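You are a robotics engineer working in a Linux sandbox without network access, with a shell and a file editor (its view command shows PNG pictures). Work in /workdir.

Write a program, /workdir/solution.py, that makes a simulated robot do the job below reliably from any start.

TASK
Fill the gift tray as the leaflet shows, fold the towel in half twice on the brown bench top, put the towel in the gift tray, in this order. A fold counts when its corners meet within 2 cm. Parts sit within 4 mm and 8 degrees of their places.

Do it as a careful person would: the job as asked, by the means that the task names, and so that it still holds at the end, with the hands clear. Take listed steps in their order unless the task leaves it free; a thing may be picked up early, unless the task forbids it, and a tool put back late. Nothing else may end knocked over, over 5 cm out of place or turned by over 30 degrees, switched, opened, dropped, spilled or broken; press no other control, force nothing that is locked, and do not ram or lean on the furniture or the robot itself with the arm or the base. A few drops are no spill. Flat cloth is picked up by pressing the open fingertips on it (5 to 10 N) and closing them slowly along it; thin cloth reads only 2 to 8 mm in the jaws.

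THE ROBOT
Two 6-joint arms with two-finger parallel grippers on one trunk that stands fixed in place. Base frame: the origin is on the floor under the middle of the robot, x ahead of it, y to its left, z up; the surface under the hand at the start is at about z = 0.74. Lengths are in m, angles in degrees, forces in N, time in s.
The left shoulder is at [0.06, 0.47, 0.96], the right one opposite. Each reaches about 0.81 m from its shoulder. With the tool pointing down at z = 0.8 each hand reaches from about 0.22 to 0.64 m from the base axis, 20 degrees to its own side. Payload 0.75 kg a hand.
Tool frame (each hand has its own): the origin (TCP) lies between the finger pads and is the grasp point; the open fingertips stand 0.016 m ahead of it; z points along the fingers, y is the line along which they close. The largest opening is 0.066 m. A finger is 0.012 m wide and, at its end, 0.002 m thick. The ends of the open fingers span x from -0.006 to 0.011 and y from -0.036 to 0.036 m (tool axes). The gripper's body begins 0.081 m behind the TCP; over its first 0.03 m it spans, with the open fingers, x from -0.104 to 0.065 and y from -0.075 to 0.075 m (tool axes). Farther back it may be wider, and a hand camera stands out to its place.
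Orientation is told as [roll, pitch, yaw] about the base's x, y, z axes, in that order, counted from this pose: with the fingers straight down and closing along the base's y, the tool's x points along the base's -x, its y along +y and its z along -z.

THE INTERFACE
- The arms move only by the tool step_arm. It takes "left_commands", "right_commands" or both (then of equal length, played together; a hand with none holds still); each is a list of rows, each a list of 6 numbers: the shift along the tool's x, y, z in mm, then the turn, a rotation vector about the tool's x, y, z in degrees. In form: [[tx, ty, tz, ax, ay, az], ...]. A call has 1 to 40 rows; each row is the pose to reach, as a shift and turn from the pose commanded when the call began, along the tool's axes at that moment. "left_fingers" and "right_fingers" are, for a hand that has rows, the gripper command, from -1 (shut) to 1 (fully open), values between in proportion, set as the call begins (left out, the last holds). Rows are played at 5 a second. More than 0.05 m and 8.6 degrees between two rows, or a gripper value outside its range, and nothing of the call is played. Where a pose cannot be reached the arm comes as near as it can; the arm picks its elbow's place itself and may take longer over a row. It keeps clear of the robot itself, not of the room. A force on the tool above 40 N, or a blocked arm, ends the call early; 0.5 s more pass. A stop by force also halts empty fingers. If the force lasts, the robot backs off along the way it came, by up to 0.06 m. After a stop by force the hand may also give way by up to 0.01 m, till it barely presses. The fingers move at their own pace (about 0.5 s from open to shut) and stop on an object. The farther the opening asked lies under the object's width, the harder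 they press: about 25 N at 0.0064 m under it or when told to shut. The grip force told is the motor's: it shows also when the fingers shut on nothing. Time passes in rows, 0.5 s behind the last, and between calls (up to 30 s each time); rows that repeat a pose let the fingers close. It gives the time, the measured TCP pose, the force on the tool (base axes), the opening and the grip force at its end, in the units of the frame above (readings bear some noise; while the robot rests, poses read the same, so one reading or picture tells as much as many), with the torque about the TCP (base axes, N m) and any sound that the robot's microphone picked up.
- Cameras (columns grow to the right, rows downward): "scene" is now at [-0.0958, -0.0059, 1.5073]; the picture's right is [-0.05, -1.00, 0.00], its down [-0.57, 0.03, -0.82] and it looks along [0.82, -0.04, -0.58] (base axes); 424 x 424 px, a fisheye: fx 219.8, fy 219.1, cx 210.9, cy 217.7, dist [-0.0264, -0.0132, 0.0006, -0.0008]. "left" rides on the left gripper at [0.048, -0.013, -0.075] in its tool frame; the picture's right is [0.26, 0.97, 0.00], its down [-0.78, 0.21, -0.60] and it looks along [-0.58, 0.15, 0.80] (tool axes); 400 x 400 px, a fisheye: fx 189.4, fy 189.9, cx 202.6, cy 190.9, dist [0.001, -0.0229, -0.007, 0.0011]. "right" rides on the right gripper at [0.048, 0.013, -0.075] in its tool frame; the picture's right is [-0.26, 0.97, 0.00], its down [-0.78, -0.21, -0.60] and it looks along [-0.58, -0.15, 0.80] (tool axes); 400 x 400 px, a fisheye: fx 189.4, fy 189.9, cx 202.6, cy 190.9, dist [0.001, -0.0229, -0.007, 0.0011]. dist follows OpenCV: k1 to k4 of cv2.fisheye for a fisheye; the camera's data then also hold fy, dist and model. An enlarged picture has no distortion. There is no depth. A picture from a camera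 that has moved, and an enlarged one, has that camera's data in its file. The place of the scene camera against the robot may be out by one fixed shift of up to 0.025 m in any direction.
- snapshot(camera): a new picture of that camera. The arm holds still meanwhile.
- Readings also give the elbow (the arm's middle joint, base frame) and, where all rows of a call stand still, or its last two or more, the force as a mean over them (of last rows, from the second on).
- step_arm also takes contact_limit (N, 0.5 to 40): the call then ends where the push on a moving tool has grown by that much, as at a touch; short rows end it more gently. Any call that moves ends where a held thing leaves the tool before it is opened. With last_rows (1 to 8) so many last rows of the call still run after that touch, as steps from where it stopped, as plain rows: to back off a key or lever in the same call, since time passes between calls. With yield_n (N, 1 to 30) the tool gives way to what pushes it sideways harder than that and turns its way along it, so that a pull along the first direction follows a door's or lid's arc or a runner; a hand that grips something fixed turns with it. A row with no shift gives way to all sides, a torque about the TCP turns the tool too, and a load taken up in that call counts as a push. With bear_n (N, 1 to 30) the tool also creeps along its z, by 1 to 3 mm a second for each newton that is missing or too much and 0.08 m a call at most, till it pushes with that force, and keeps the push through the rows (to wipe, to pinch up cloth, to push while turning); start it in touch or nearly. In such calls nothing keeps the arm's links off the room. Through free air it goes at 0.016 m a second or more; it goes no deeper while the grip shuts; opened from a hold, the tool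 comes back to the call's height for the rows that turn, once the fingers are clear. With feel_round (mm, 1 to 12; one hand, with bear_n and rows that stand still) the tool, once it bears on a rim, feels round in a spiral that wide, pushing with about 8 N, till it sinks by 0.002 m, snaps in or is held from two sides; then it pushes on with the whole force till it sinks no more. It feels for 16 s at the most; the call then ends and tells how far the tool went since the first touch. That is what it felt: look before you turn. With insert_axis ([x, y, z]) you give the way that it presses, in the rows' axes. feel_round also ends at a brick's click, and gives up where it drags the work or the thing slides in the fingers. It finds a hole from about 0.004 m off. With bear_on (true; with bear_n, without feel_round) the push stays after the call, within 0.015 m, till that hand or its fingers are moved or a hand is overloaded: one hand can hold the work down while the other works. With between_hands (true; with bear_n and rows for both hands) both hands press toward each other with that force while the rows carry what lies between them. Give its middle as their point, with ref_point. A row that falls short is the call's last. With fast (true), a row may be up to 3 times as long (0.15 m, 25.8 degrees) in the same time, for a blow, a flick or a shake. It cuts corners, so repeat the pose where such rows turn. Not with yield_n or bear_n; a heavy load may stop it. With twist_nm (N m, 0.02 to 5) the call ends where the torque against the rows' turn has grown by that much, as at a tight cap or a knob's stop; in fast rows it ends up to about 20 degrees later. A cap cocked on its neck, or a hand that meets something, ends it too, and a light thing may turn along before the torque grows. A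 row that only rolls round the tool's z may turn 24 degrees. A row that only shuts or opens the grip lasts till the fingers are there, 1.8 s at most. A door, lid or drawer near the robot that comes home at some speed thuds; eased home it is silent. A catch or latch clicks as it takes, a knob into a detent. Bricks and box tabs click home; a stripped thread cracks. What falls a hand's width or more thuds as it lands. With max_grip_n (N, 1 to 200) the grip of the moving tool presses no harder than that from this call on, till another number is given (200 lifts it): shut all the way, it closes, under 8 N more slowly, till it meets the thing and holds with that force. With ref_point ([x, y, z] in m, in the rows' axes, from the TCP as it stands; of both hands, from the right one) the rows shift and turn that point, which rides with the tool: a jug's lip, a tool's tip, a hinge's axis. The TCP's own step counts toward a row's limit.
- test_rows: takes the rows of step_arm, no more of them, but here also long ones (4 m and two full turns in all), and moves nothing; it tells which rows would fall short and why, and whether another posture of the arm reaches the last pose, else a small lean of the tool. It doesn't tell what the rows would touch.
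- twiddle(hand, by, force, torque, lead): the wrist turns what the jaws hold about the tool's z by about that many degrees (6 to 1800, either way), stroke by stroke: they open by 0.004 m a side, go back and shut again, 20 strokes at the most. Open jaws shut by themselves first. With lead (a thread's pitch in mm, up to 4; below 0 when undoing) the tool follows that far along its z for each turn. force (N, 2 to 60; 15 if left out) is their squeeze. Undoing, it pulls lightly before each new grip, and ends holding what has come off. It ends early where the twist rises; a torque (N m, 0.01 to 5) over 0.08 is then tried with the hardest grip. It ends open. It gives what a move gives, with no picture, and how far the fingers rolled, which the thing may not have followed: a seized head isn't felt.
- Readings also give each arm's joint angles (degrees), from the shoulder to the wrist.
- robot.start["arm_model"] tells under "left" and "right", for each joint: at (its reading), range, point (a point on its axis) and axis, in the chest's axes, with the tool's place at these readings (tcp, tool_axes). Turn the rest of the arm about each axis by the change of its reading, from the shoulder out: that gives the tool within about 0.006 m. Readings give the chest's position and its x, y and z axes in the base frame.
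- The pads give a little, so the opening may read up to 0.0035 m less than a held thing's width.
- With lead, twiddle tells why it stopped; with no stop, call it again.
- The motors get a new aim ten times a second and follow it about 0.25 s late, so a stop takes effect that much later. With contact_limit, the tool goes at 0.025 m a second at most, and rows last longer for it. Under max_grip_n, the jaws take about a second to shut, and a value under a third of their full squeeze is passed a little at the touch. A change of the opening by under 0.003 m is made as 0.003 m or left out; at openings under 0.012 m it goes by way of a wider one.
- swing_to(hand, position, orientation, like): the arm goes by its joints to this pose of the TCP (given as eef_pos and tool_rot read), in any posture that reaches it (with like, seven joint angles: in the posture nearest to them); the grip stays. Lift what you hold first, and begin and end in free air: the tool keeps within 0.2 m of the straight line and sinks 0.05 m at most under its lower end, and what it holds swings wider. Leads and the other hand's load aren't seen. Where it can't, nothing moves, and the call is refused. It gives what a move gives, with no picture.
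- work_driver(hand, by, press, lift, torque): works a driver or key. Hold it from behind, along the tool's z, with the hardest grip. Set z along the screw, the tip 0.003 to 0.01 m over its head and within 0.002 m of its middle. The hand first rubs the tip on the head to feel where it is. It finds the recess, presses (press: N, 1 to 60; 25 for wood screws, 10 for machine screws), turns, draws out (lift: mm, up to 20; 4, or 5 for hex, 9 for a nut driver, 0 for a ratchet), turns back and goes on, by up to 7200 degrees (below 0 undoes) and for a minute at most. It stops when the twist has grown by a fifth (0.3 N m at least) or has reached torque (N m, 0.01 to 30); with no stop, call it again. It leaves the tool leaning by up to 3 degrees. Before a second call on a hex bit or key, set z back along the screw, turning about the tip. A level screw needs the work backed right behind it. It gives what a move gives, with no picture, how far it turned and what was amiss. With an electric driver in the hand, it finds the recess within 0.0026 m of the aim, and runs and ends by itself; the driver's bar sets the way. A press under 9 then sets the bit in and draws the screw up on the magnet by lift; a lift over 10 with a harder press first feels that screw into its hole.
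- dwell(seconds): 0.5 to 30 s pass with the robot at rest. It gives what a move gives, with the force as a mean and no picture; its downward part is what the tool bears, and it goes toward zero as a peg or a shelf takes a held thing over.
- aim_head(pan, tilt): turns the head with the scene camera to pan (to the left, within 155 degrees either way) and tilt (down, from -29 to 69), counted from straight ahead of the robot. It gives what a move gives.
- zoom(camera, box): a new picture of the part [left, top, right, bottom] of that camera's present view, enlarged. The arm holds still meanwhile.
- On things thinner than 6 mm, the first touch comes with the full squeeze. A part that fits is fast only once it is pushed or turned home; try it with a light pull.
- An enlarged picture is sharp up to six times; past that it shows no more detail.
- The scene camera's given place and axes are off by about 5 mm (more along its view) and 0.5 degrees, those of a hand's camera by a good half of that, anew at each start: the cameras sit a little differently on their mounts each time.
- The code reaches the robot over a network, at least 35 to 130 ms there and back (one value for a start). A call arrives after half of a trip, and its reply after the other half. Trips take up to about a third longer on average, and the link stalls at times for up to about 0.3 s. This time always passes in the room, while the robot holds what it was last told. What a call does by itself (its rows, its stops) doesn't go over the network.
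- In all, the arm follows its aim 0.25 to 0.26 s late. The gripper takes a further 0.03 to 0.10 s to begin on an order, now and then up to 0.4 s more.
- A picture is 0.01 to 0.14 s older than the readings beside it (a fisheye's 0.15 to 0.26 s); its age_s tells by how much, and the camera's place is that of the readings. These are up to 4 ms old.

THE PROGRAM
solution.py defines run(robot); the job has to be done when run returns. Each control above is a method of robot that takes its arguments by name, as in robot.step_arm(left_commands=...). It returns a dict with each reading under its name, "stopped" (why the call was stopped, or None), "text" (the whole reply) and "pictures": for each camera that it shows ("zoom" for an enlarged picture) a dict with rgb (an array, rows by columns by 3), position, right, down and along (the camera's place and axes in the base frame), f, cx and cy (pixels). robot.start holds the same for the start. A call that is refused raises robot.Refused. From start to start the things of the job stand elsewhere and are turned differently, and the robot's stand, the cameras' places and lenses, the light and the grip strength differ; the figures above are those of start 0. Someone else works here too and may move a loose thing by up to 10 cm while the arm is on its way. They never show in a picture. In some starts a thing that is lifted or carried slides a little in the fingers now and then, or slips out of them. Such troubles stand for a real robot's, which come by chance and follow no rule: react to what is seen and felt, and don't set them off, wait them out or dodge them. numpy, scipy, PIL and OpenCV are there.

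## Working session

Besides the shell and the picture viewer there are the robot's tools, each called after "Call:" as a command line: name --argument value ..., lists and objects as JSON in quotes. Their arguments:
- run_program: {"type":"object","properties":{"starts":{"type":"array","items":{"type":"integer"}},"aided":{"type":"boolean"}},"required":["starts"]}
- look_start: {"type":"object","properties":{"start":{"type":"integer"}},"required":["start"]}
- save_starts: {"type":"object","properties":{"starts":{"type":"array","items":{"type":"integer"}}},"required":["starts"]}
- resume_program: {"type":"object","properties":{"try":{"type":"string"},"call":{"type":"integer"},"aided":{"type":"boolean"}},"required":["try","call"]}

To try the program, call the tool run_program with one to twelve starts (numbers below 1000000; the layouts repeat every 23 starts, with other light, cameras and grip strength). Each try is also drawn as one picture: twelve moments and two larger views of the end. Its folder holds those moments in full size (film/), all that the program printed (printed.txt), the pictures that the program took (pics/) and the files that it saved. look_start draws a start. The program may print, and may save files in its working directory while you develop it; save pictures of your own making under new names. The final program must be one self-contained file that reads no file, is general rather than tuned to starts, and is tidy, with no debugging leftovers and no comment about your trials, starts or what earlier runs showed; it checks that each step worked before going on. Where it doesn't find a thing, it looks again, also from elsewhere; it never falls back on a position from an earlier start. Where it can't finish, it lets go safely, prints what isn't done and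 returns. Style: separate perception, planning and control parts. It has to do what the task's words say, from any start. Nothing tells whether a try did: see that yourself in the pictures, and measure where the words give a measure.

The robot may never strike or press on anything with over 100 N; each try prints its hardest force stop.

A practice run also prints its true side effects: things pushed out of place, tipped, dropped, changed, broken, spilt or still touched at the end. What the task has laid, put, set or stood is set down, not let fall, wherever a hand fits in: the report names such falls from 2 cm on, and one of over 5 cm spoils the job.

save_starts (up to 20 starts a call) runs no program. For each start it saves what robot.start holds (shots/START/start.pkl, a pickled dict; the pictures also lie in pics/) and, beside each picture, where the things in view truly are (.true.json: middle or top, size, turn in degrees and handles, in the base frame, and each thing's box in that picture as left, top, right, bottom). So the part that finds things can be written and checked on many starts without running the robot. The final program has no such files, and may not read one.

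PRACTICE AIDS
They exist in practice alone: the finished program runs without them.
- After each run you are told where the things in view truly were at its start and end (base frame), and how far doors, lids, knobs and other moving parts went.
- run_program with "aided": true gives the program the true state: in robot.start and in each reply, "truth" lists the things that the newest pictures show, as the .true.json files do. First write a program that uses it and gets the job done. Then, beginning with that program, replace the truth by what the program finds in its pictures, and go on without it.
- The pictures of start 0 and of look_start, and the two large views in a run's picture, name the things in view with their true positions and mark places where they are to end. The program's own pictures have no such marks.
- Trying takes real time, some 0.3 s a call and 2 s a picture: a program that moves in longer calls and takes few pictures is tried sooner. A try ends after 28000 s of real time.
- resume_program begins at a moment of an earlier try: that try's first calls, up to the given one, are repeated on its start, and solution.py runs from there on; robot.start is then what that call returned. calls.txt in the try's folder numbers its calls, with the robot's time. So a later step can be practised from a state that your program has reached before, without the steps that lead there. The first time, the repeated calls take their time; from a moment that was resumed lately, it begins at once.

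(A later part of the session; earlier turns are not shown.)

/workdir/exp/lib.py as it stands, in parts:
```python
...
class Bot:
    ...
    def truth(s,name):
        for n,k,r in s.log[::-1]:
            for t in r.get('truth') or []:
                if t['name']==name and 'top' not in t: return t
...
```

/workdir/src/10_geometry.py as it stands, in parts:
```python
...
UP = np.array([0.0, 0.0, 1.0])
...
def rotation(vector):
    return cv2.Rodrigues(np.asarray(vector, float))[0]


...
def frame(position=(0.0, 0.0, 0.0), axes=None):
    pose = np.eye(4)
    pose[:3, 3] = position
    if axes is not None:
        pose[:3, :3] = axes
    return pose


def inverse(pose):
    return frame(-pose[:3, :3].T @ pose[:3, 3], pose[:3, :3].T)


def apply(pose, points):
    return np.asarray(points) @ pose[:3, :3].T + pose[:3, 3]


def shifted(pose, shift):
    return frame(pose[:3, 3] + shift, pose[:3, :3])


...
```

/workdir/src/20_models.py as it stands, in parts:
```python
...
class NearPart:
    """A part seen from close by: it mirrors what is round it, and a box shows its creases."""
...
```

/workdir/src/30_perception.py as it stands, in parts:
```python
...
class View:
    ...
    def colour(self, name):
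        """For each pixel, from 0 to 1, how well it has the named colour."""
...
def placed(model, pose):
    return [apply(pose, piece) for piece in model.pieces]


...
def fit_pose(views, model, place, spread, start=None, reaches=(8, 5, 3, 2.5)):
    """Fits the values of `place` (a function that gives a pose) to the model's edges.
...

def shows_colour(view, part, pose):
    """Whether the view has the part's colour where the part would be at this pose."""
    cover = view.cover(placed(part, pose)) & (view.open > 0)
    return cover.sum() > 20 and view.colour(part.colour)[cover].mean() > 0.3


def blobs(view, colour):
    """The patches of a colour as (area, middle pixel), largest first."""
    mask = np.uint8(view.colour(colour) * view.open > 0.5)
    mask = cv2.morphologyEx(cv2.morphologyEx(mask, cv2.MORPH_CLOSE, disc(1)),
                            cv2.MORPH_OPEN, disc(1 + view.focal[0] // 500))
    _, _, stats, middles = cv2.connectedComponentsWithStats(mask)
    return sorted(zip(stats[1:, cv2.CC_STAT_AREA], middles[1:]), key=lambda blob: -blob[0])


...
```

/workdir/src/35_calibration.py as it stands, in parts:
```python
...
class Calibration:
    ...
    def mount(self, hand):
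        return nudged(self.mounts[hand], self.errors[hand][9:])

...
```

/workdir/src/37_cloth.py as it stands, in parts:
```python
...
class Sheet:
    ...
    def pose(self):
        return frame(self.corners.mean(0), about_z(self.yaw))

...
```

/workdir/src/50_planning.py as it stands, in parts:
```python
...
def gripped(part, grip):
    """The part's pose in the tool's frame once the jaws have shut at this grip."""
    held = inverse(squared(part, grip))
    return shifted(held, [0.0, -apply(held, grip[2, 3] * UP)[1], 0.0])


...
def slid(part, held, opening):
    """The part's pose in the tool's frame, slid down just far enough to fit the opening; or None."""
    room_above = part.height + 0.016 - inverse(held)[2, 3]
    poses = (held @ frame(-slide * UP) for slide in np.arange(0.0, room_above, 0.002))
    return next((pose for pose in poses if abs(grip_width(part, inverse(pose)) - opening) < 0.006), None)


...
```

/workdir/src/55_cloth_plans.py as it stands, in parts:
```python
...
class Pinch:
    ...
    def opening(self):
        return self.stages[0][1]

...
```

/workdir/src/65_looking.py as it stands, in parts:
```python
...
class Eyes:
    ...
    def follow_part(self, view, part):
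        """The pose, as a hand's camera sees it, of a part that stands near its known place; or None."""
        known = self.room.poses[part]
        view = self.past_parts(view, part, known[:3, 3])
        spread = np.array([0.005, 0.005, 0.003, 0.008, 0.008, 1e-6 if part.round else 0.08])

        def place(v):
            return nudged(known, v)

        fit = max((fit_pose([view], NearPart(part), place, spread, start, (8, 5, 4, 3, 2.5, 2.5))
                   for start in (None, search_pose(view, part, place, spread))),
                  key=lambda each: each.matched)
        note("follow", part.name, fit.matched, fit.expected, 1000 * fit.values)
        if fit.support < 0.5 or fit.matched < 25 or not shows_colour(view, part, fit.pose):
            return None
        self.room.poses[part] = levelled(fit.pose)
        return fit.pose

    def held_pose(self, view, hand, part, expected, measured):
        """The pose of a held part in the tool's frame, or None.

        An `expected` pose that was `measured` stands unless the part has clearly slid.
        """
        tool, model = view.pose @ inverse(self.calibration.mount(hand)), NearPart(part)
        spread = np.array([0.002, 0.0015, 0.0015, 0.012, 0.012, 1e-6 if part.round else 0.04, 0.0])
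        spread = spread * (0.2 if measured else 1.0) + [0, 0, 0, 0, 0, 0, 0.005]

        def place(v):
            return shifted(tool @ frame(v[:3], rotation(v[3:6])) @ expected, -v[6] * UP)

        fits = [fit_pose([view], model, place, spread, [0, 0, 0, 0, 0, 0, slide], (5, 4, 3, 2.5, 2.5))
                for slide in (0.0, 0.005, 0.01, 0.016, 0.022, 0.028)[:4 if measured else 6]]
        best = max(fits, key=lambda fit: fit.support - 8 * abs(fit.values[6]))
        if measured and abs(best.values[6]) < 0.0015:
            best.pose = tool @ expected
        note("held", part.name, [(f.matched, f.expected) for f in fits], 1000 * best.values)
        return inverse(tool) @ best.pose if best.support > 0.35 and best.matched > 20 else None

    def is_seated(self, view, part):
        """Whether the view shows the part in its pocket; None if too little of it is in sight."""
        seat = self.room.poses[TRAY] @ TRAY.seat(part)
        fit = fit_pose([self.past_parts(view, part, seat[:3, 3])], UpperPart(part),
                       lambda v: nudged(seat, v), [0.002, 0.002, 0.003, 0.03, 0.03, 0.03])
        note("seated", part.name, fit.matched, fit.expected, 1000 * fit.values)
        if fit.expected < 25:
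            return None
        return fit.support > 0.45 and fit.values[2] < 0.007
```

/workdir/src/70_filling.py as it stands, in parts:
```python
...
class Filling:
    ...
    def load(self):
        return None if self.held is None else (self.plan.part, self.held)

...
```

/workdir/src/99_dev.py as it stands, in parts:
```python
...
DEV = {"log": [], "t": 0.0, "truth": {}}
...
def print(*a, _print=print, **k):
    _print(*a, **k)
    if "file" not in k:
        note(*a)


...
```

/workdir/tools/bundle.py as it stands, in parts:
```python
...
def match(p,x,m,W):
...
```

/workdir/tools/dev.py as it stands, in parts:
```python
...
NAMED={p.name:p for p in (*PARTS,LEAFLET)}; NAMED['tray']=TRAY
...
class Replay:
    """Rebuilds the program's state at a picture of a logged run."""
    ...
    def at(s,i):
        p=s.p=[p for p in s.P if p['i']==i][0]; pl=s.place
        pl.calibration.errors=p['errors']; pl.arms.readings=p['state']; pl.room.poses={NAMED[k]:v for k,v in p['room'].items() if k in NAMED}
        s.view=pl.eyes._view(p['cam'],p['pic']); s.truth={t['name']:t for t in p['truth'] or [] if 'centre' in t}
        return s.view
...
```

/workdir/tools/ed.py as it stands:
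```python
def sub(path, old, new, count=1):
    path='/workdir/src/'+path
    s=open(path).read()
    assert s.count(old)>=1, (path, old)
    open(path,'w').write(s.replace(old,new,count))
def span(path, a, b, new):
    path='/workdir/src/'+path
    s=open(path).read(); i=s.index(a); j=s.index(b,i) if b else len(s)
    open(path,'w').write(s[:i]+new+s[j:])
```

```bash
cd /workdir && python3 - <<'EOF'
exec(open('tools/ed.py').read())
span('30_perception.py','def shows_colour','def blobs','''def colour_share(view, part, pose):
    """How much the view has the part's colour where its body would show at this pose."""
    body, *cap = placed(part, pose)
    cover = view.cover([body]) & ~view.cover(cap) & (view.open > 0)
    return float(view.colour(part.colour)[cover].mean()) if cover.sum() > 20 else 0.0


''')
span('65_looking.py','    def held_pose','    def is_seated','''    def held_pose(self, view, hand, part, expected, measured):
        """The pose of a held part in the tool's frame, or None.

        The part may have slid down, or tipped about the line between the pads. An `expected` pose
        that was `measured` stands unless the part has clearly moved.
        """
        tool = view.pose @ inverse(self.calibration.mount(hand))
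        spread = np.array([0.002, 0.0015, 0.0015, 0.012, 0.012, 1e-6 if part.round else 0.04])

        def rated(slide, tip):
            def place(v):
                tipped = frame(v[:3], rotation(v[3:6])) @ frame(axes=rotation([0.0, tip + v[7], 0.0]))
                return shifted(tool @ tipped @ expected, -(slide + v[6]) * UP)

            fit = fit_pose([view], NearPart(part), place,
                           np.r_[spread * (0.2 if measured else 1.0), 0.005, 0.06 if tip else 1e-6],
                           reaches=(5, 4, 3, 2.5, 2.5))
            moved = 8 * abs(slide + fit.values[6]) + (0.12 if tip else 0.0)
            DEV.setdefault("cands", []).append((slide + fit.values[6], tip + fit.values[7], fit.support, colour_share(view, part, fit.pose)))
            return fit.support + colour_share(view, part, fit.pose) - moved, moved, fit

        options = [rated(slide, 0.0) for slide in (0.0, 0.005, 0.01, 0.016, 0.022, 0.028)]
        if max(options, key=lambda option: option[0])[2].support < 0.72:
            options += [rated(*each) for each in itertools.product((0.0, 0.008), (-0.36, -0.22, -0.1, 0.1, 0.22, 0.36))]
        _, moved, best = max(options, key=lambda option: option[0])
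        note("held", part.name, [(f.matched, f.expected) for _, _, f in options[:4 if measured else 6]], round(moved, 3), best.support, 1000 * best.values)
        if best.support < 0.35 or best.matched < 20:
            return None
        return expected if measured and moved < 0.012 else inverse(tool) @ best.pose

''')
sub('65_looking.py','not shows_colour(view, part, fit.pose)','colour_share(view, part, fit.pose) < 0.3')
EOF
grep -n "shows_colour" src/*.py; grep -n "def cover" -A10 src/30_perception.py | cut -d- -f2-; cat > /tmp/h1.py <<'EOF'
import sys,re
exec(open('/workdir/tools/dev.py').read())
def note(*a): pass
from multiprocessing import Pool
def one(d):
    run=d.split('/')[-1]; R=Replay(run); N=open(f'/workdir/{d}/notes.txt').read().split('\n'); LOG=pickle.load(open(f'/workdir/{d}/log.pkl','rb')); out=[]; held=None
    for k,l in enumerate(N):
        m=re.match(r'\[(\d+) \d+s\] (PLAN|width|held) (.*)',l)
        if not m: continue
        i=int(m[1])
        if m[2]=='PLAN':
            mm=re.match(r'(.*) (left|right) ',m[3]); part=NAMED[mm[1]]; hand=mm[2]
        elif m[2]=='width':
            r=LOG[i][2]; R.place.calibration.errors=r['errors']; R.place.arms.readings=r
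            held=gripped(part,inverse(r['room'][part.name])@R.place.arms.tool(hand))
        else:
            v=R.at(i); measured=m[3].count('(')==4; DEV['cands']=[]
            if not measured: held=slid(part,held,R.place.arms.opening(hand))
            if held is None: continue
            new=R.place.eyes.held_pose(v,hand,part,held,measured)
            old=re.search(r'truth-est .*?\[(.*?)\].*tilt (\d+)',N[k+1]); t=R.truth.get(part.name)
            if new is not None: held=new
            if t is None: continue
            P=R.place.arms.tool(hand)@held
            err=(np.array(t['centre'])-apply(P,part.middle))*1000
            out.append(dict(run=run,i=i,part=part.name,ok=new is not None,err=err,tilt=np.degrees(np.arccos(min(1,P[2,2]))),ttilt=t.get('tilt',0),old=old and np.array(old[1].split(),float),cands=DEV['cands'],measured=measured))
    return out
runs=[d for d in open('/tmp/full.txt').read().split() if d[5:8]>=sys.argv[1]]
res=sum(Pool(2).map(one,runs,1),[]); pickle.dump(res,open('/tmp/h1.pkl','wb'))
print(len(res),'none',sum(not r['ok'] for r in res),'tip searches',sum(len(r['cands'])>6 for r in res))
for r in res:
    if not r['ok'] or abs(r['tilt']-r['ttilt'])>3.5 or r['ttilt']>4 or r['old'] is None or np.abs(r['err']-r['old']).max()>2: print(r['run'],r['i'],r['part'][:10],r['ok'],r['err'],r['old'],round(r['tilt']),r['ttilt'])
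EOF
time python3 /tmp/h1.py 095
```

```text
123:    def cover(self, pieces, margin=0):
        """The mask of convex pieces, given as points in the base frame."""
        mask = np.zeros(self.open.shape, np.uint8)
        for piece in pieces:
            local = apply(inverse(self.pose), piece)
            if self.lens is not None and len(piece) < 20:
                local = np.vstack([local, *((a + b) / 2 for a, b in
                                            itertools.combinations(local, 2))])
            local = local[unit(local)[:, 2] > 0.1]
            if len(local) > 2:
                cv2.fillConvexPoly(mask, cv2.convexHull(np.int32(self.pixels(local) * 4)), 1,
991 none 1 tip searches 76
095_start74 82 shampoo ba True [-3.4  2.3  3.2] [-2.5  2.1 -0. ] 1 1
095_start74 85 shampoo ba True [-0.2  3.2  4. ] [0.1 2.4 0.7] 0 0
095_start74 252 conditione True [-1.1  0.6 -0.8] [-2.1 -0.2  4.1] 1 1
095_start74 255 conditione True [-1.4  1.3 -1. ] [-2.7  1.2  3.9] 0 0
095_start74 259 conditione True [-1.   0.9 -1. ] [-2.3  0.9  3.9] 1 0
095_start78 177 hair mist  True [-10.3  -0.6   3.5] [-1.4  0.9 -0.1] 25 0
095_start78 181 hair mist  True [-10.   -0.9   3.6] [-1.1  0.7 -0.1] 25 0
095_start88 199 hair mist  True [-11.7  -9.4   0.3] [ 3.1 -1.   0.2] 20 1
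095_start88 202 hair mist  True [ -3.  -18.5  -1. ] [ 2.4 -2.3 -0.9] 21 1
095_start88 206 hair mist  True [ -3.  -17.8  -1.1] [ 2.5 -1.7 -1.1] 21 0
095_start89 53 hair tie b True [-2.1 -0.4 11.2] [-0.7  0.4  1.9] 1 1
095_start89 56 hair tie b True [-0.8  1.4 11.8] [0.5 0.5 2.5] 0 0
096_start103 254 hair mist  True [-2.1 -2.3  0.4] [-1.6 -1.  -3.2] 0 1
096_start103 257 hair mist  True [-1.  -0.5  4. ] [0.1 0.6 0.4] 0 0
096_start103 261 hair mist  True [-0.8 -0.8  3. ] [ 0.2  0.3 -0.6] 0 0
096_start104 178 hair oil b True [ 0.   1.4 -0.7] [-0.   1.4  1.5] 1 1
096_start105 58 hair mist  True [ 1.1 -1.8 -0.6] [ 2.  -2.3 -3.4] 1 1
096_start108 57 shampoo ba True [-1.5  1.8  0.8] [-0.8  1.  -2.5] 3 4
099_start115 57 shampoo ba True [-0.1 -2.5 -1.7] [ 0.9 -1.5 -4.6] 0 0
099_start115 60 shampoo ba True [-0.2 -4.   0.4] [ 1.1 -4.3 -2.5] 1 1
099_start116 56 hair tie b True [-7.4 -4.7  8.9] [-6.7 -4.3  5.7] 1 2
099_start116 59 hair tie b True [-4.6 -4.   9.3] [-4.  -4.4  3.3] 0 2
099_start118 90 shampoo ba True [-1.2 -0.5  1.2] [ 0.8 -0.7  1. ] 5 0
099_start126 157 shampoo ba True [-5.3  3.5  0.8] [-3.1  1.6 -3.7] 0 0
099_start126 160 shampoo ba True [-3.8  4.8  3.1] [-1.2  3.5 -1.5] 1 2
099_start126 164 shampoo ba True [-3.5  4.6  3. ] [-0.9  3.4 -1.6] 0 1
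099_start134 207 hair mist  False [ 1.7 -3.4  0.6] None 2 1
100_start121 113 hair tie b True [-5.1 -0.8  6.7] [-1.8  0.5 -1.3] 1 1
100_start121 116 hair tie b True [-2.  -1.3  6.8] [ 0.6  1.  -1.2] 0 1
100_start121 120 hair tie b True [-2.7 -1.2  7. ] [-0.1  1.1 -1. ] 1 1
100_start122 157 shampoo ba True [-1.3 12.1  0.7] [-3.7  3.1  3.9] 18 1
100_start122 160 shampoo ba True [-9.9  2.5  1.5] [-0.7  1.1  4.5] 17 2
100_start122 164 shampoo ba True [-10.    1.5   2. ] [-0.8  0.2  5.1] 17 2
100_start122 173 shampoo ba True [-10.2   2.6   2.2] [-1.1  1.2  5.3] 18 2
100_start122 181 shampoo ba True [-10.2   2.3  -1. ] [-1.5  1.6  2.7] 17 2
100_start122 191 shampoo ba True [-7.1 -7.3 -0.1] [-0.1 -1.5  1.7] 16 3
100_start128 58 hair mist  True [ 0.7 -1.5 -0.4] [ 1.5 -2.1 -2.8] 0 0
100_start128 124 shampoo ba True [-0.9 -2.2  3. ] [-0.5 -1.8  0.6] 0 2
100_start129 175 hair oil b True [-1.8  0.7 -1.9] None 7 8
100_start129 178 hair oil b True [-2.5  1.2 -1.5] [-1.9  0.5 -4.4] 7 8
100_start129 187 hair oil b True [-2.3  1.7 -1.3] [-1.9  0.8 -4.2] 7 8
100_start129 191 hair oil b True [-2.6  1.3 -1.1] [-2.2  0.4 -4. ] 7 7
100_start129 198 hair oil b True [-2.1 -0.2 -2.3] [-2.3  0.1 -6. ] 13 14
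100_start129 205 hair oil b True [-2.3  0.1 -1.8] [-2.2 -0.8 -6.8] 24 26
100_start129 215 hair oil b True [-1.7  2.  -0.7] [-0.8  3.6 -6.7] 19 21
100_start131 55 shampoo ba True [-1.   3.2  2.4] [2.9 5.4 0.1] 4 0
100_start131 58 shampoo ba True [-1.4  1.9  2.7] [2.9 0.3 0.4] 4 0
100_start135 196 hair mist  True [ 0.4  3.3 -0.5] [  0.5   3.  -26.8] 1 1
100_start135 199 hair mist  True [ 1.3  2.5 -0.1] [  1.6   2.3 -26.4] 0 0
100_start135 203 hair mist  True [2.1 2.5 0. ] [  2.4   2.3 -26.2] 0 0
100_start135 209 hair mist  True [ 0.9  1.9 -0.3] [  1.1   1.8 -26.6] 0 1
100_start135 214 hair mist  True [ 2.3  2.1 -1.6] [  2.1   2.2 -26.5] 0 2
100_start135 224 hair mist  True [-0.   1.5 -1.9] [ -0.3   0.9 -26.8] 1 3
100_start135 231 hair mist  True [0.1 2.6 8.6] [  0.3   1.3 -13.5] 2 7
100_start135 240 hair mist  True [0.  3.1 7.9] [ -0.5   1.8 -16.7] 1 8
100_start135 247 hair mist  True [0.8 4.3 4.7] [ -0.    1.2 -15.1] 6 12
100_start135 258 hair mist  True [0.8 4.3 5. ] [ -0.4   1.  -16.9] 7 13
100_start135 265 hair mist  True [0.6 4.3 1.9] [ -1.9  -4.9 -13.3] 15 21
100_start135 276 hair mist  True [0.6 3.9 1.1] [-2.3 -5.5 -0.6] 17 23
100_start150 167 hair oil b True [-0.7  0.1  0.7] [ 0.   0.4 -1.3] 1 2
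real	0m52.880s
user	1m40.023s
sys	0m2.050s
```

```bash
cd /workdir && wc -l src/*.py && cat build.sh && cat src/65_looking.py
```

```text
    15 src/00_head.py
   127 src/10_geometry.py
   401 src/20_models.py
   365 src/30_perception.py
    72 src/35_calibration.py
   220 src/37_cloth.py
   319 src/50_planning.py
   402 src/55_cloth_plans.py
   191 src/60_control.py
   146 src/62_cloth_hands.py
   192 src/65_looking.py
   297 src/70_filling.py
   298 src/75_folding.py
    17 src/90_run.py
     4 src/98_resume.py
   150 src/99_dev.py
  3216 total
cd /workdir && cat src/*.py "$@" > solution.py && python3 -c "import solution" && wc -l solution.py


# ======================================================================================
# Control: using the cameras
# ======================================================================================

class Eyes:
    """Takes pictures and keeps the room up to date with what they show."""

    def __init__(self, robot, arms, room):
        self.robot, self.arms, self.room = robot, arms, room
        self.calibration = room.calibration
        self.lenses, self.balances = dict(robot.start["pictures"]), {}

    def _view(self, camera, picture):
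        view = View(picture, self.calibration.camera(camera, reported_pose(picture)),
                    self.balances.get(camera))
        pieces = []
        for hand in HANDS:
            joints, opening = self.arms.joints(hand), self.arms.opening(hand)
            tool = self.calibration.tool(hand, joints)
            if camera == hand:
                pieces += [apply(tool, piece) for piece in finger_pieces(opening)]
            else:
                pieces += arm_pieces(hand, CHAINS[hand].backward(tool), opening)
        return view.without(pieces, 0.008 if camera == "scene" else 0.025)

    def glance(self, camera):
        """The camera's whole view, with the robot masked out."""
        if camera in HANDS:
            self.arms.settle()
        picture = self.lenses[camera] = self.robot.snapshot(camera=camera)["pictures"][camera]
        view = self._view(camera, picture)
        self.balances.setdefault(camera, view.balance)
        return view

    def close_up(self, camera, points):
        """An enlarged view that holds these points."""
        pose = (self.calibration.camera(camera, reported_pose(self.lenses[camera]))
                if camera == "scene" else self.arms.tool(camera) @ self.calibration.mount(camera))
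        wide = View(self.lenses[camera], pose)
        at = wide.project(points)
        half = np.clip(np.ptp(at, axis=0).max() / 2 + 3, wide.size[0] / 12, wide.size[0] / 3.5)
        middle = np.clip((at.min(0) + at.max(0)) / 2, half, wide.size - half - 1)
        box = np.round(np.r_[middle - half, middle + half]).astype(int).tolist()
        return self._view(camera, self.robot.zoom(camera=camera, box=box)["pictures"]["zoom"])

    def past_parts(self, view, target=None, beyond=None):
        """The view without the parts, or without those that may hide the point `beyond`."""
        limit = np.inf if beyond is None else np.linalg.norm((beyond - view.eye)[:2])
        return view.without([piece for part in PARTS if part is not target and part in self.room.poses
                             and np.linalg.norm((self.room.poses[part][:3, 3] - view.eye)[:2]) < limit
                             for piece in placed(part, self.room.poses[part])], 0.004)

    def around(self, thing, margin):
        """Points that bound a thing and a margin round it."""
        corners = apply(self.room.poses[thing], thing.bounds)
        return np.vstack([corners + margin * way for way in circle(4)])

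    def bench_spots(self, spacing):
        """Spots on the bench, outside the tray and in front of the leaflet."""
        spots = np.array(list(itertools.product(np.arange(self.room.bench_edge, 0.86, spacing),
                                                np.arange(-0.68, 0.55, spacing), [BENCH_Z])))
        keep = np.any(np.abs(apply(inverse(self.room.poses[TRAY]), spots)[:, :2])
                      > TRAY.HALF + 0.005, axis=1)
        if LEAFLET in self.room.poses:
            keep &= LEAFLET.distance(apply(inverse(self.room.poses[LEAFLET]), spots)) > 0.008
        return spots[keep]

    def free_spots(self):
        """Spots where the scene camera sees bare bench all round."""
        view, spots = self.glance("scene"), self.bench_spots(0.02)
        ring = np.vstack([radius * circle(12) for radius in (0.02, 0.04, 0.055)])
        bare = sample(view.colour("brown") * view.open, view.project(spots[:, None] + ring))
        spots = spots[(bare.min(1) > 0.15) & (spots[:, 1] > -0.5)
                      & (spots[:, 0] > self.room.bench_edge + 0.055)]
        return spots[[self.room.thing_gap(spot + 0.02 * UP[None]) > 0.045 for spot in spots]]

    def tray_guesses(self):
        """Where the tray may be: as it was, shifted, or shifted and turned."""
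        known = self.room.poses.get(TRAY)
        if known is not None:
            yield known
            yield spot_tray(self.glance("scene"), yaw_of(known) + np.array([-0.3, 0.0, 0.3]))
        for offset in (0, 15, 30):
            yield spot_tray(self.glance("scene"), np.radians(np.arange(offset, 360, 45)))

    def find_tray(self):
        """Looks for the tray with the scene camera. Returns the close view and its free fit."""
        known = self.room.poses.get(TRAY)
        for guess in self.tray_guesses():
            if guess is not None:
                self.room.put_tray(guess)
                view = self.past_parts(self.close_up("scene", self.around(TRAY, 0.02)))
                fit = sight_tray([view], guess, 0.015, 0.015)
                note("find tray", fit and (fit.matched, fit.expected, fit.values * 1000))
                if fit is not None:
                    self.room.put_tray(fit_pose([view], TRAY, standing_at(levelled(fit.pose)),
                                                [0.01, 0.01, 0.03]).pose)
                    return view, fit
        if known is not None:
            self.room.put_tray(known)
        raise Setback("the gift tray is not to be seen")

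    def follow_tray(self, view):
        """The tray's pose as a view shows it near its known place, or None."""
        known = self.room.poses[TRAY]
        fit = fit_pose([self.past_parts(view)], TRAY, lambda v: nudged(known, v),
                       [0.006, 0.006, 0.002, 0.005, 0.005, 0.02], reaches=(8, 5, 3, 2.5, 2.5))
        note("tray", fit.matched, fit.expected, 1000 * fit.values)
        if fit.expected < 15:
            return known
        if fit.support < (0.5 if fit.expected > 60 else 0.7):
            return None
        self.room.put_tray(levelled(fit.pose))
        return fit.pose

    def find_parts(self, view, parts, spots):
        """Looks for parts that stand at any of the spots. Returns those that it does not find."""
        for part in parts:
            self.room.poses.pop(part, None)
        missing, seen = list(parts), view
        while missing:
            fits = {part: fit for part in missing if (fit := spot_standing(seen, part, spots))}
            if not fits:
                break
            best = max(fit.support for fit in fits.values())
            for part, fit in fits.items():
                if fit.support >= min(best, 0.7):
                    note("found", part.name, fit.matched, fit.expected, fit.pose[:2, 3] * 1000)
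                    self.room.poses[part] = fit.pose
                    missing.remove(part)
            seen = self.past_parts(view)
        return missing

    def follow_part(self, view, part):
        """The pose, as a hand's camera sees it, of a part that stands near its known place; or None."""
        known = self.room.poses[part]
        view = self.past_parts(view, part, known[:3, 3])
        spread = np.array([0.005, 0.005, 0.003, 0.008, 0.008, 1e-6 if part.round else 0.08])

        def place(v):
            return nudged(known, v)

        fit = max((fit_pose([view], NearPart(part), place, spread, start, (8, 5, 4, 3, 2.5, 2.5))
                   for start in (None, search_pose(view, part, place, spread))),
                  key=lambda each: each.matched)
        note("follow", part.name, fit.matched, fit.expected, 1000 * fit.values)
        if fit.support < 0.5 or fit.matched < 25 or colour_share(view, part, fit.pose) < 0.3:
            return None
        self.room.poses[part] = levelled(fit.pose)
        return fit.pose

    def held_pose(self, view, hand, part, expected, measured):
        """The pose of a held part in the tool's frame, or None.

        The part may have slid down, or tipped about the line between the pads. An `expected` pose
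        that was `measured` stands unless the part has clearly moved.
        """
        tool = view.pose @ inverse(self.calibration.mount(hand))
        spread = np.array([0.002, 0.0015, 0.0015, 0.012, 0.012, 1e-6 if part.round else 0.04])

        def rated(slide, tip):
            def place(v):
                tipped = frame(v[:3], rotation(v[3:6])) @ frame(axes=rotation([0.0, tip + v[7], 0.0]))
                return shifted(tool @ tipped @ expected, -(slide + v[6]) * UP)

            fit = fit_pose([view], NearPart(part), place,
                           np.r_[spread * (0.2 if measured else 1.0), 0.005, 0.06 if tip else 1e-6],
                           reaches=(5, 4, 3, 2.5, 2.5))
            moved = 8 * abs(slide + fit.values[6]) + (0.12 if tip else 0.0)
            DEV.setdefault("cands", []).append((slide + fit.values[6], tip + fit.values[7], fit.support, colour_share(view, part, fit.pose)))
            return fit.support + colour_share(view, part, fit.pose) - moved, moved, fit

        options = [rated(slide, 0.0) for slide in (0.0, 0.005, 0.01, 0.016, 0.022, 0.028)]
        if max(options, key=lambda option: option[0])[2].support < 0.72:
            options += [rated(*each) for each in itertools.product((0.0, 0.008), (-0.36, -0.22, -0.1, 0.1, 0.22, 0.36))]
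        _, moved, best = max(options, key=lambda option: option[0])
        note("held", part.name, [(f.matched, f.expected) for _, _, f in options[:4 if measured else 6]], round(moved, 3), best.support, 1000 * best.values)
        if best.support < 0.35 or best.matched < 20:
            return None
        return expected if measured and moved < 0.012 else inverse(tool) @ best.pose

    def is_seated(self, view, part):
        """Whether the view shows the part in its pocket; None if too little of it is in sight."""
        seat = self.room.poses[TRAY] @ TRAY.seat(part)
        fit = fit_pose([self.past_parts(view, part, seat[:3, 3])], UpperPart(part),
                       lambda v: nudged(seat, v), [0.002, 0.002, 0.003, 0.03, 0.03, 0.03])
        note("seated", part.name, fit.matched, fit.expected, 1000 * fit.values)
        if fit.expected < 25:
            return None
        return fit.support > 0.45 and fit.values[2] < 0.007
```

```bash
cd /workdir && cat src/70_filling.py && cat src/90_run.py && cat /tmp/h1.py
```

```text
# ======================================================================================
# The job: surveying the bench and filling the tray
# ======================================================================================

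def persist(work, recover, patience):
    """Does the work; after each setback, up to `patience` times, it recovers and goes on."""
    for attempt in range(patience + 1):
        try:
            if attempt:
                recover()
            return work()
        except Setback as setback:
            print(f"Setback: {setback}.")
            reason = str(setback)
    raise Defeat(reason)


class Workplace:
    """The robot at its bench: finds its bearings and moves its arms about safely."""

    HEAD = {"pan": 0.0, "tilt": 50.0}

    def __init__(self, robot):
        self.robot = robot
        self.calibration = Calibration({
            hand: inverse(read_pose(robot.start, hand)) @ reported_pose(robot.start["pictures"][hand])
            for hand in HANDS})
        self.room = Room(self.calibration)
        self.arms = Arms(robot, self.calibration)
        self.eyes = Eyes(robot, self.arms, self.room)

    def room_for(self, hand):
        """The room as one hand finds it while the other stands still."""
        other, = set(HANDS) - {hand}
        return self.room.beside(other, self.arms.joints(other))

    def route(self, hand, pose, opening=None, load=None):
        """Rows to a tool pose. `load` is a part and its pose in the tool's frame."""
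        shape = gripper_points(round(max(opening or 0.0, self.arms.opening(hand)), 3))
        if load:
            shape = np.vstack([shape, scattered(apply(load[1], load[0].cloud[::5]), 0.012)])
        rows = plan_travel(self.room_for(hand), hand, self.arms.joints(hand),
                           self.calibration.joints(hand, pose), shape, load[:1] if load else ())
        if rows is None:
            raise Setback(f"there is no clear way for the {hand} hand")
        return rows

    def travel(self, hand, pose, opening=None, load=None):
        self.arms.follow({hand: self.route(hand, pose, opening, load)},
                         {} if opening is None else {hand: opening})

    def back_off(self, *hands):
        """Lifts the hands that are low down, as far as they can go straight up."""
        for hand in hands:
            tool = self.arms.tool(hand)
            poses = (shifted(tool, lift * UP) for lift in np.arange(BENCH_Z + 0.2 - tool[2, 3], 0.01, -0.02))
            pose = next((pose for pose in poses if self.room.reach(hand, pose) > 0.0), None)
            if pose is not None:
                with contextlib.suppress(Setback):
                    self.arms.line(hand, pose, 0.015)

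    def parking(self, hand, load):
        """Where a hand waits; with a load, it keeps its slant."""
        if load is None:
            return PARKED[hand]
        axes = self.arms.tool(hand)[:3, :3]
        poses = [frame(PARKED[hand][:3, 3] + [0.1, 0.0, -0.06], about_z(turn) @ axes)
                 for turn in np.radians(np.arange(0, 360, 15))]
        return max(poses, key=lambda pose: self.room.reach(hand, pose))

    def park(self, *hands):
        """Takes the hands out of the scene camera's way."""
        paths = {hand: self.route(hand, PARKED[hand]) for hand in hands
                 if self.arms.miss(hand, PARKED[hand]) > 0.03}
        if paths:
            self.arms.follow(paths)

    def survey(self):
        """Finds the tray, the leaflet and the parts, and calibrates the arms on the tray."""
        for hand in HANDS:
            self.arms.swing(hand, PARKED[hand])
        self.park(*HANDS)
        self.robot.aim_head(**self.HEAD)
        for _ in range(3):
            view, fit = self.eyes.find_tray()
            self.calibration.restart(self.room.poses[TRAY])
            self.calibration.add("scene", view, fit)
            self.find_things(PARTS)
            counts = [self.show_tray_to(hand) for hand in ("right", "left")]
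            self.eyes.find_tray()
            moved = difference(self.room.poses[TRAY], self.calibration.tray)
            note("survey", counts, moved * 1000)
            if counts[0] >= 3 and counts[1] >= 2 and np.linalg.norm(moved[[0, 1, 5]] * [1, 1, 0.2]) < 0.005:
                self.find_things(PARTS)
                return
        raise Setback("the cameras do not agree on where the gift tray is")

    def show_tray_to(self, hand):
        """Calibrates an arm by views of the tray. Returns how many of them were of use."""
        count = 0
        self.room.put_tray(self.calibration.tray)
        for pose in plan_tray_views(self.room, hand, self.calibration.tray):
            self.travel(hand, pose, FULL_OPENING)
            view = self.eyes.past_parts(self.eyes.glance(hand))
            fit = sight_tray([view], self.calibration.tray, 0.012, 0.03 if count else 0.06)
            note("sight", hand, fit and (fit.matched, fit.expected, fit.values * 1000))
            if fit is not None:
                self.calibration.add(hand, view, fit)
                count += 1
        self.park(hand)
        return count

    def find_things(self, parts):
        """Finds the leaflet and these parts with the scene camera. Returns the parts not found."""
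        view = self.eyes.glance("scene")
        self.room.bench_edge, leaflet = spot_bench_edge(view), spot_leaflet(view)
        if leaflet is not None:
            self.room.poses[LEAFLET] = leaflet
        spots = self.eyes.bench_spots(0.004)
        for x, y in ((0.48, -0.06), (0.42, 0.25), (0.40, -0.42), (0.65, 0.0)):
            if parts:
                middle = np.array([x, y, BENCH_Z])
                view = self.eyes.close_up("scene", middle + box_corners([-0.24, -0.23, 0], [0.24, 0.23, 0.08]))
                parts = self.eyes.find_parts(view, parts,
                                             spots[np.abs(spots - middle).max(1) < 0.28])
        return parts


class Filling:
    """Puts the parts in their pockets, in the leaflet's order."""

    DEPTH = TRAY.POCKET_TOP - TRAY.FLOOR

    def __init__(self, place):
        self.place, self.room, self.arms, self.eyes = place, place.room, place.arms, place.eyes
        self.plan = self.held = None

    @property
    def waiting(self):
        return [part for part in PARTS if part not in self.room.seated]

    def run(self):
        persist(self.work, self.recover, 10)

    def work(self):
        while self.waiting:
            if self.held is None:
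                self.choose()
                self.take()
            if self.plan.final:
                self.insert()
                self.room.seat(self.plan.part)
            else:
                self.stand()

    def recover(self):
        """Backs off after a setback and finds out where everything is now."""
        if self.plan:
            hand = self.plan.hand
            self.place.back_off(hand)
            self.follow_slip()
            self.place.travel(hand, self.place.parking(hand, self.load), load=self.load)
        self.eyes.find_tray()
        view = self.eyes.close_up("scene", self.eyes.around(TRAY, 0.06))
        loose = [part for part in self.waiting if self.held is None or part is not self.plan.part]
        for part in self.place.find_things(loose):
            if not self.eyes.is_seated(view, part):
                raise Defeat(f"the {part.name} is not to be found")
            self.room.seat(part)
        if self.held is not None:
            plan = plan_delivery(self.room, self.plan, self.eyes.free_spots())
            if plan is None:
                raise Setback("there is no place to put down what the hand holds")
            self.plan = plan

    def follow_slip(self):
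        """Finds out whether the part is still in the hand, and if it has slid, how far."""
        if self.held is None:
            return
        part, hand = self.plan.part, self.plan.hand
        self.held = slid(part, self.held, self.arms.opening(hand))
        if self.held is not None:
            with contextlib.suppress(Setback):
                self.measure_held(self.eyes.glance(hand), False)
            self.plan = dataclasses.replace(self.plan, grip=inverse(self.held))

    def put_down(self):
        """Stands what the hand still holds at a free spot."""
        if self.held is not None:
            self.plan = dataclasses.replace(self.plan, final=False)
            self.plan = plan_delivery(self.room, self.plan, self.eyes.free_spots()) or self.plan
            self.stand()

    def undone(self):
        return [f"put the {part.name} in its pocket" for part in self.waiting]

    @property
    def load(self):
        return None if self.held is None else (self.plan.part, self.held)

    def holds(self):
        width = grip_width(self.plan.part, inverse(self.held))
        return abs(self.arms.opening(self.plan.hand) - width) < 0.009

    def choose(self):
        self.plan = plan_next(self.room, self.waiting, self.eyes.free_spots())
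        if self.plan is None:
            raise Setback(f"the {self.waiting[0].name} is out of reach")
        note("PLAN", self.plan.part.name, self.plan.hand, self.plan.final, self.plan.cost, np.degrees(np.arccos(-self.plan.grip[2, 2])))
        self.place.park(*(hand for hand in HANDS if hand != self.plan.hand))

    def take(self):
        part, hand, grip = self.plan.part, self.plan.hand, self.plan.grip
        known = self.room.poses[part]
        rise = hover_height(part, known, known @ grip)
        self.place.travel(hand, shifted(known @ grip, rise * UP), open_for(part, grip, TAKING[0]))
        pose = self.eyes.follow_part(self.eyes.glance(hand), part)
        if pose is None:
            raise Setback(f"the {part.name} is not where it was")
        check(part, pose)
        self.arms.sink(hand, pose @ grip, (rise - 0.015, 0.016, 0.006, 0.0))
        if self.arms.miss(hand, pose @ grip) > 0.005:
            self.arms.sink(hand, pose @ grip, (0.0,))
        if self.arms.miss(hand, pose @ grip) > 0.009:
            raise Setback(f"something is in the way to the {part.name}")
        self.arms.grip({hand: 0.0}, 5)
        tool = self.arms.tool(hand)
        self.held = gripped(part, inverse(pose) @ tool)
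        note("width", self.arms.opening(hand), grip_width(part, inverse(self.held)))
        if not self.holds():
            self.held = None
            self.arms.grip({hand: open_for(part, grip, TAKING[0])})
            raise Setback(f"the jaws missed the {part.name}")
        del self.room.poses[part]
        self.arms.line(hand, shifted(tool, rise * UP), 0.015)
        self.measure_held(self.eyes.glance(hand), False)

    def measure_held(self, view, measured=True):
        part, hand = self.plan.part, self.plan.hand
        held = self.eyes.held_pose(view, hand, part, self.held, measured) if self.holds() else None
        if held is None:
            raise Setback(f"the {part.name} is not in the hand as it was")
        self.held = held
        check(part, self.arms.tool(hand) @ held)

    def stand(self):
        part, hand, goal = self.plan.part, self.plan.hand, self.plan.goal
        self.place.travel(hand, shifted(goal, 0.045 * UP) @ inverse(self.held), load=self.load)
        self.measure_held(self.eyes.glance(hand))
        tool = goal @ inverse(self.held)
        self.arms.sink(hand, tool, (0.028, 0.016, 0.009))
        if self.arms.feel_down(hand, tool, (0.003, -0.002, -0.006, -0.010)) > 0.012:
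            raise Setback(f"something is in the way of the {part.name}")
        self.release(goal, TAKING[0] / 2)
        if self.eyes.follow_part(self.eyes.glance(hand), part) is None:
            raise Setback(f"the {part.name} does not stand where it was put")
        check(part, self.room.poses[part])

    def release(self, pose, play):
        """Lets go of the part, which stands at `pose`, and lifts the hand."""
        part, hand, tool = self.plan.part, self.plan.hand, self.arms.tool(self.plan.hand)
        check_seat(part)
        self.arms.grip({hand: min(FULL_OPENING, self.arms.opening(hand) + 2 * play + 0.002)}, 4)
        self.held, self.room.poses[part] = None, pose
        self.arms.line(hand, shifted(tool, hover_height(part, pose, tool) * UP), 0.012)

    def sight_pocket(self, pocket):
        """Looks at the held part and the tray. Returns the pose that the part is to have."""
        part, hand = self.plan.part, self.plan.hand
        view = self.eyes.glance(hand)
        self.measure_held(view)
        tray = self.eyes.follow_tray(view.without(placed(part, self.arms.tool(hand) @ self.held), 0.02))
        if tray is None:
            raise Setback("the gift tray is not where it was")
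        return tray @ pocket

    def insert(self):
        part, hand, seat = self.plan.part, self.plan.hand, self.plan.goal
        pocket = inverse(self.room.poses[TRAY]) @ seat
        self.place.travel(hand, shifted(seat, 0.075 * UP) @ inverse(self.held), load=self.load)
        seat = self.sight_pocket(pocket)
        for _ in range(2):
            self.arms.sink(hand, seat @ inverse(self.held), self.DEPTH + np.array([0.03, 0.017]))
            tool = self.sight_pocket(pocket) @ inverse(self.held)
            self.arms.sink(hand, tool, self.DEPTH + np.array([0.010, 0.007, 0.005]), 0.001)
            check_seat(part)
            if self.arms.feel_down(hand, tool, (0.019, 0.013, 0.004, -0.002, -0.006, -0.010)) < 0.011:
                break
        else:
            self.plan = dataclasses.replace(self.plan, final=False)
            raise Setback(f"the {part.name} meets the rim of its pocket")
        self.release(self.room.poses[TRAY] @ pocket, RELEASING[0])
        if self.eyes.is_seated(self.eyes.glance(hand), part) is False:
            raise Setback(f"the {part.name} does not sit in its pocket")
        check_seat(part)


def run(robot):
    place = Workplace(robot)
    filling, folding = Filling(place), Folding(place)
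    try:
        persist(place.survey, lambda: place.back_off(*HANDS), 2)
        check_all(place)
        filling.run()
        folding.run()
    except Defeat as defeat:
        print(f"Giving up: {defeat}.")
        for step in (filling.put_down, folding.recover, lambda: place.park(*HANDS)):
            with contextlib.suppress(Setback):
                step()
    undone = filling.undone() + folding.undone()
    print(f"Not done: {'; '.join(undone)}." if undone else "The gift tray is filled, with the folded towel in it.")
import sys,re
exec(open('/workdir/tools/dev.py').read())
def note(*a): pass
from multiprocessing import Pool
def one(d):
    run=d.split('/')[-1]; R=Replay(run); N=open(f'/workdir/{d}/notes.txt').read().split('\n'); LOG=pickle.load(open(f'/workdir/{d}/log.pkl','rb')); out=[]; held=None
    for k,l in enumerate(N):
        m=re.match(r'\[(\d+) \d+s\] (PLAN|width|held) (.*)',l)
        if not m: continue
        i=int(m[1])
        if m[2]=='PLAN':
            mm=re.match(r'(.*) (left|right) ',m[3]); part=NAMED[mm[1]]; hand=mm[2]
        elif m[2]=='width':
            r=LOG[i][2]; R.place.calibration.errors=r['errors']; R.place.arms.readings=r
            held=gripped(part,inverse(r['room'][part.name])@R.place.arms.tool(hand))
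        else:
            v=R.at(i); measured=m[3].count('(')==4; DEV['cands']=[]
            if not measured: held=slid(part,held,R.place.arms.opening(hand))
            if held is None: continue
            new=R.place.eyes.held_pose(v,hand,part,held,measured)
            old=re.search(r'truth-est .*?\[(.*?)\].*tilt (\d+)',N[k+1]); t=R.truth.get(part.name)
            if new is not None: held=new
            if t is None: continue
            P=R.place.arms.tool(hand)@held
            err=(np.array(t['centre'])-apply(P,part.middle))*1000
            out.append(dict(run=run,i=i,part=part.name,ok=new is not None,err=err,tilt=np.degrees(np.arccos(min(1,P[2,2]))),ttilt=t.get('tilt',0),old=old and np.array(old[1].split(),float),cands=DEV['cands'],measured=measured))
    return out
runs=[d for d in open('/tmp/full.txt').read().split() if d[5:8]>=sys.argv[1]]
res=sum(Pool(2).map(one,runs,1),[]); pickle.dump(res,open('/tmp/h1.pkl','wb'))
print(len(res),'none',sum(not r['ok'] for r in res),'tip searches',sum(len(r['cands'])>6 for r in res))
for r in res:
    if not r['ok'] or abs(r['tilt']-r['ttilt'])>3.5 or r['ttilt']>4 or r['old'] is None or np.abs(r['err']-r['old']).max()>2: print(r['run'],r['i'],r['part'][:10],r['ok'],r['err'],r['old'],round(r['tilt']),r['ttilt'])
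```

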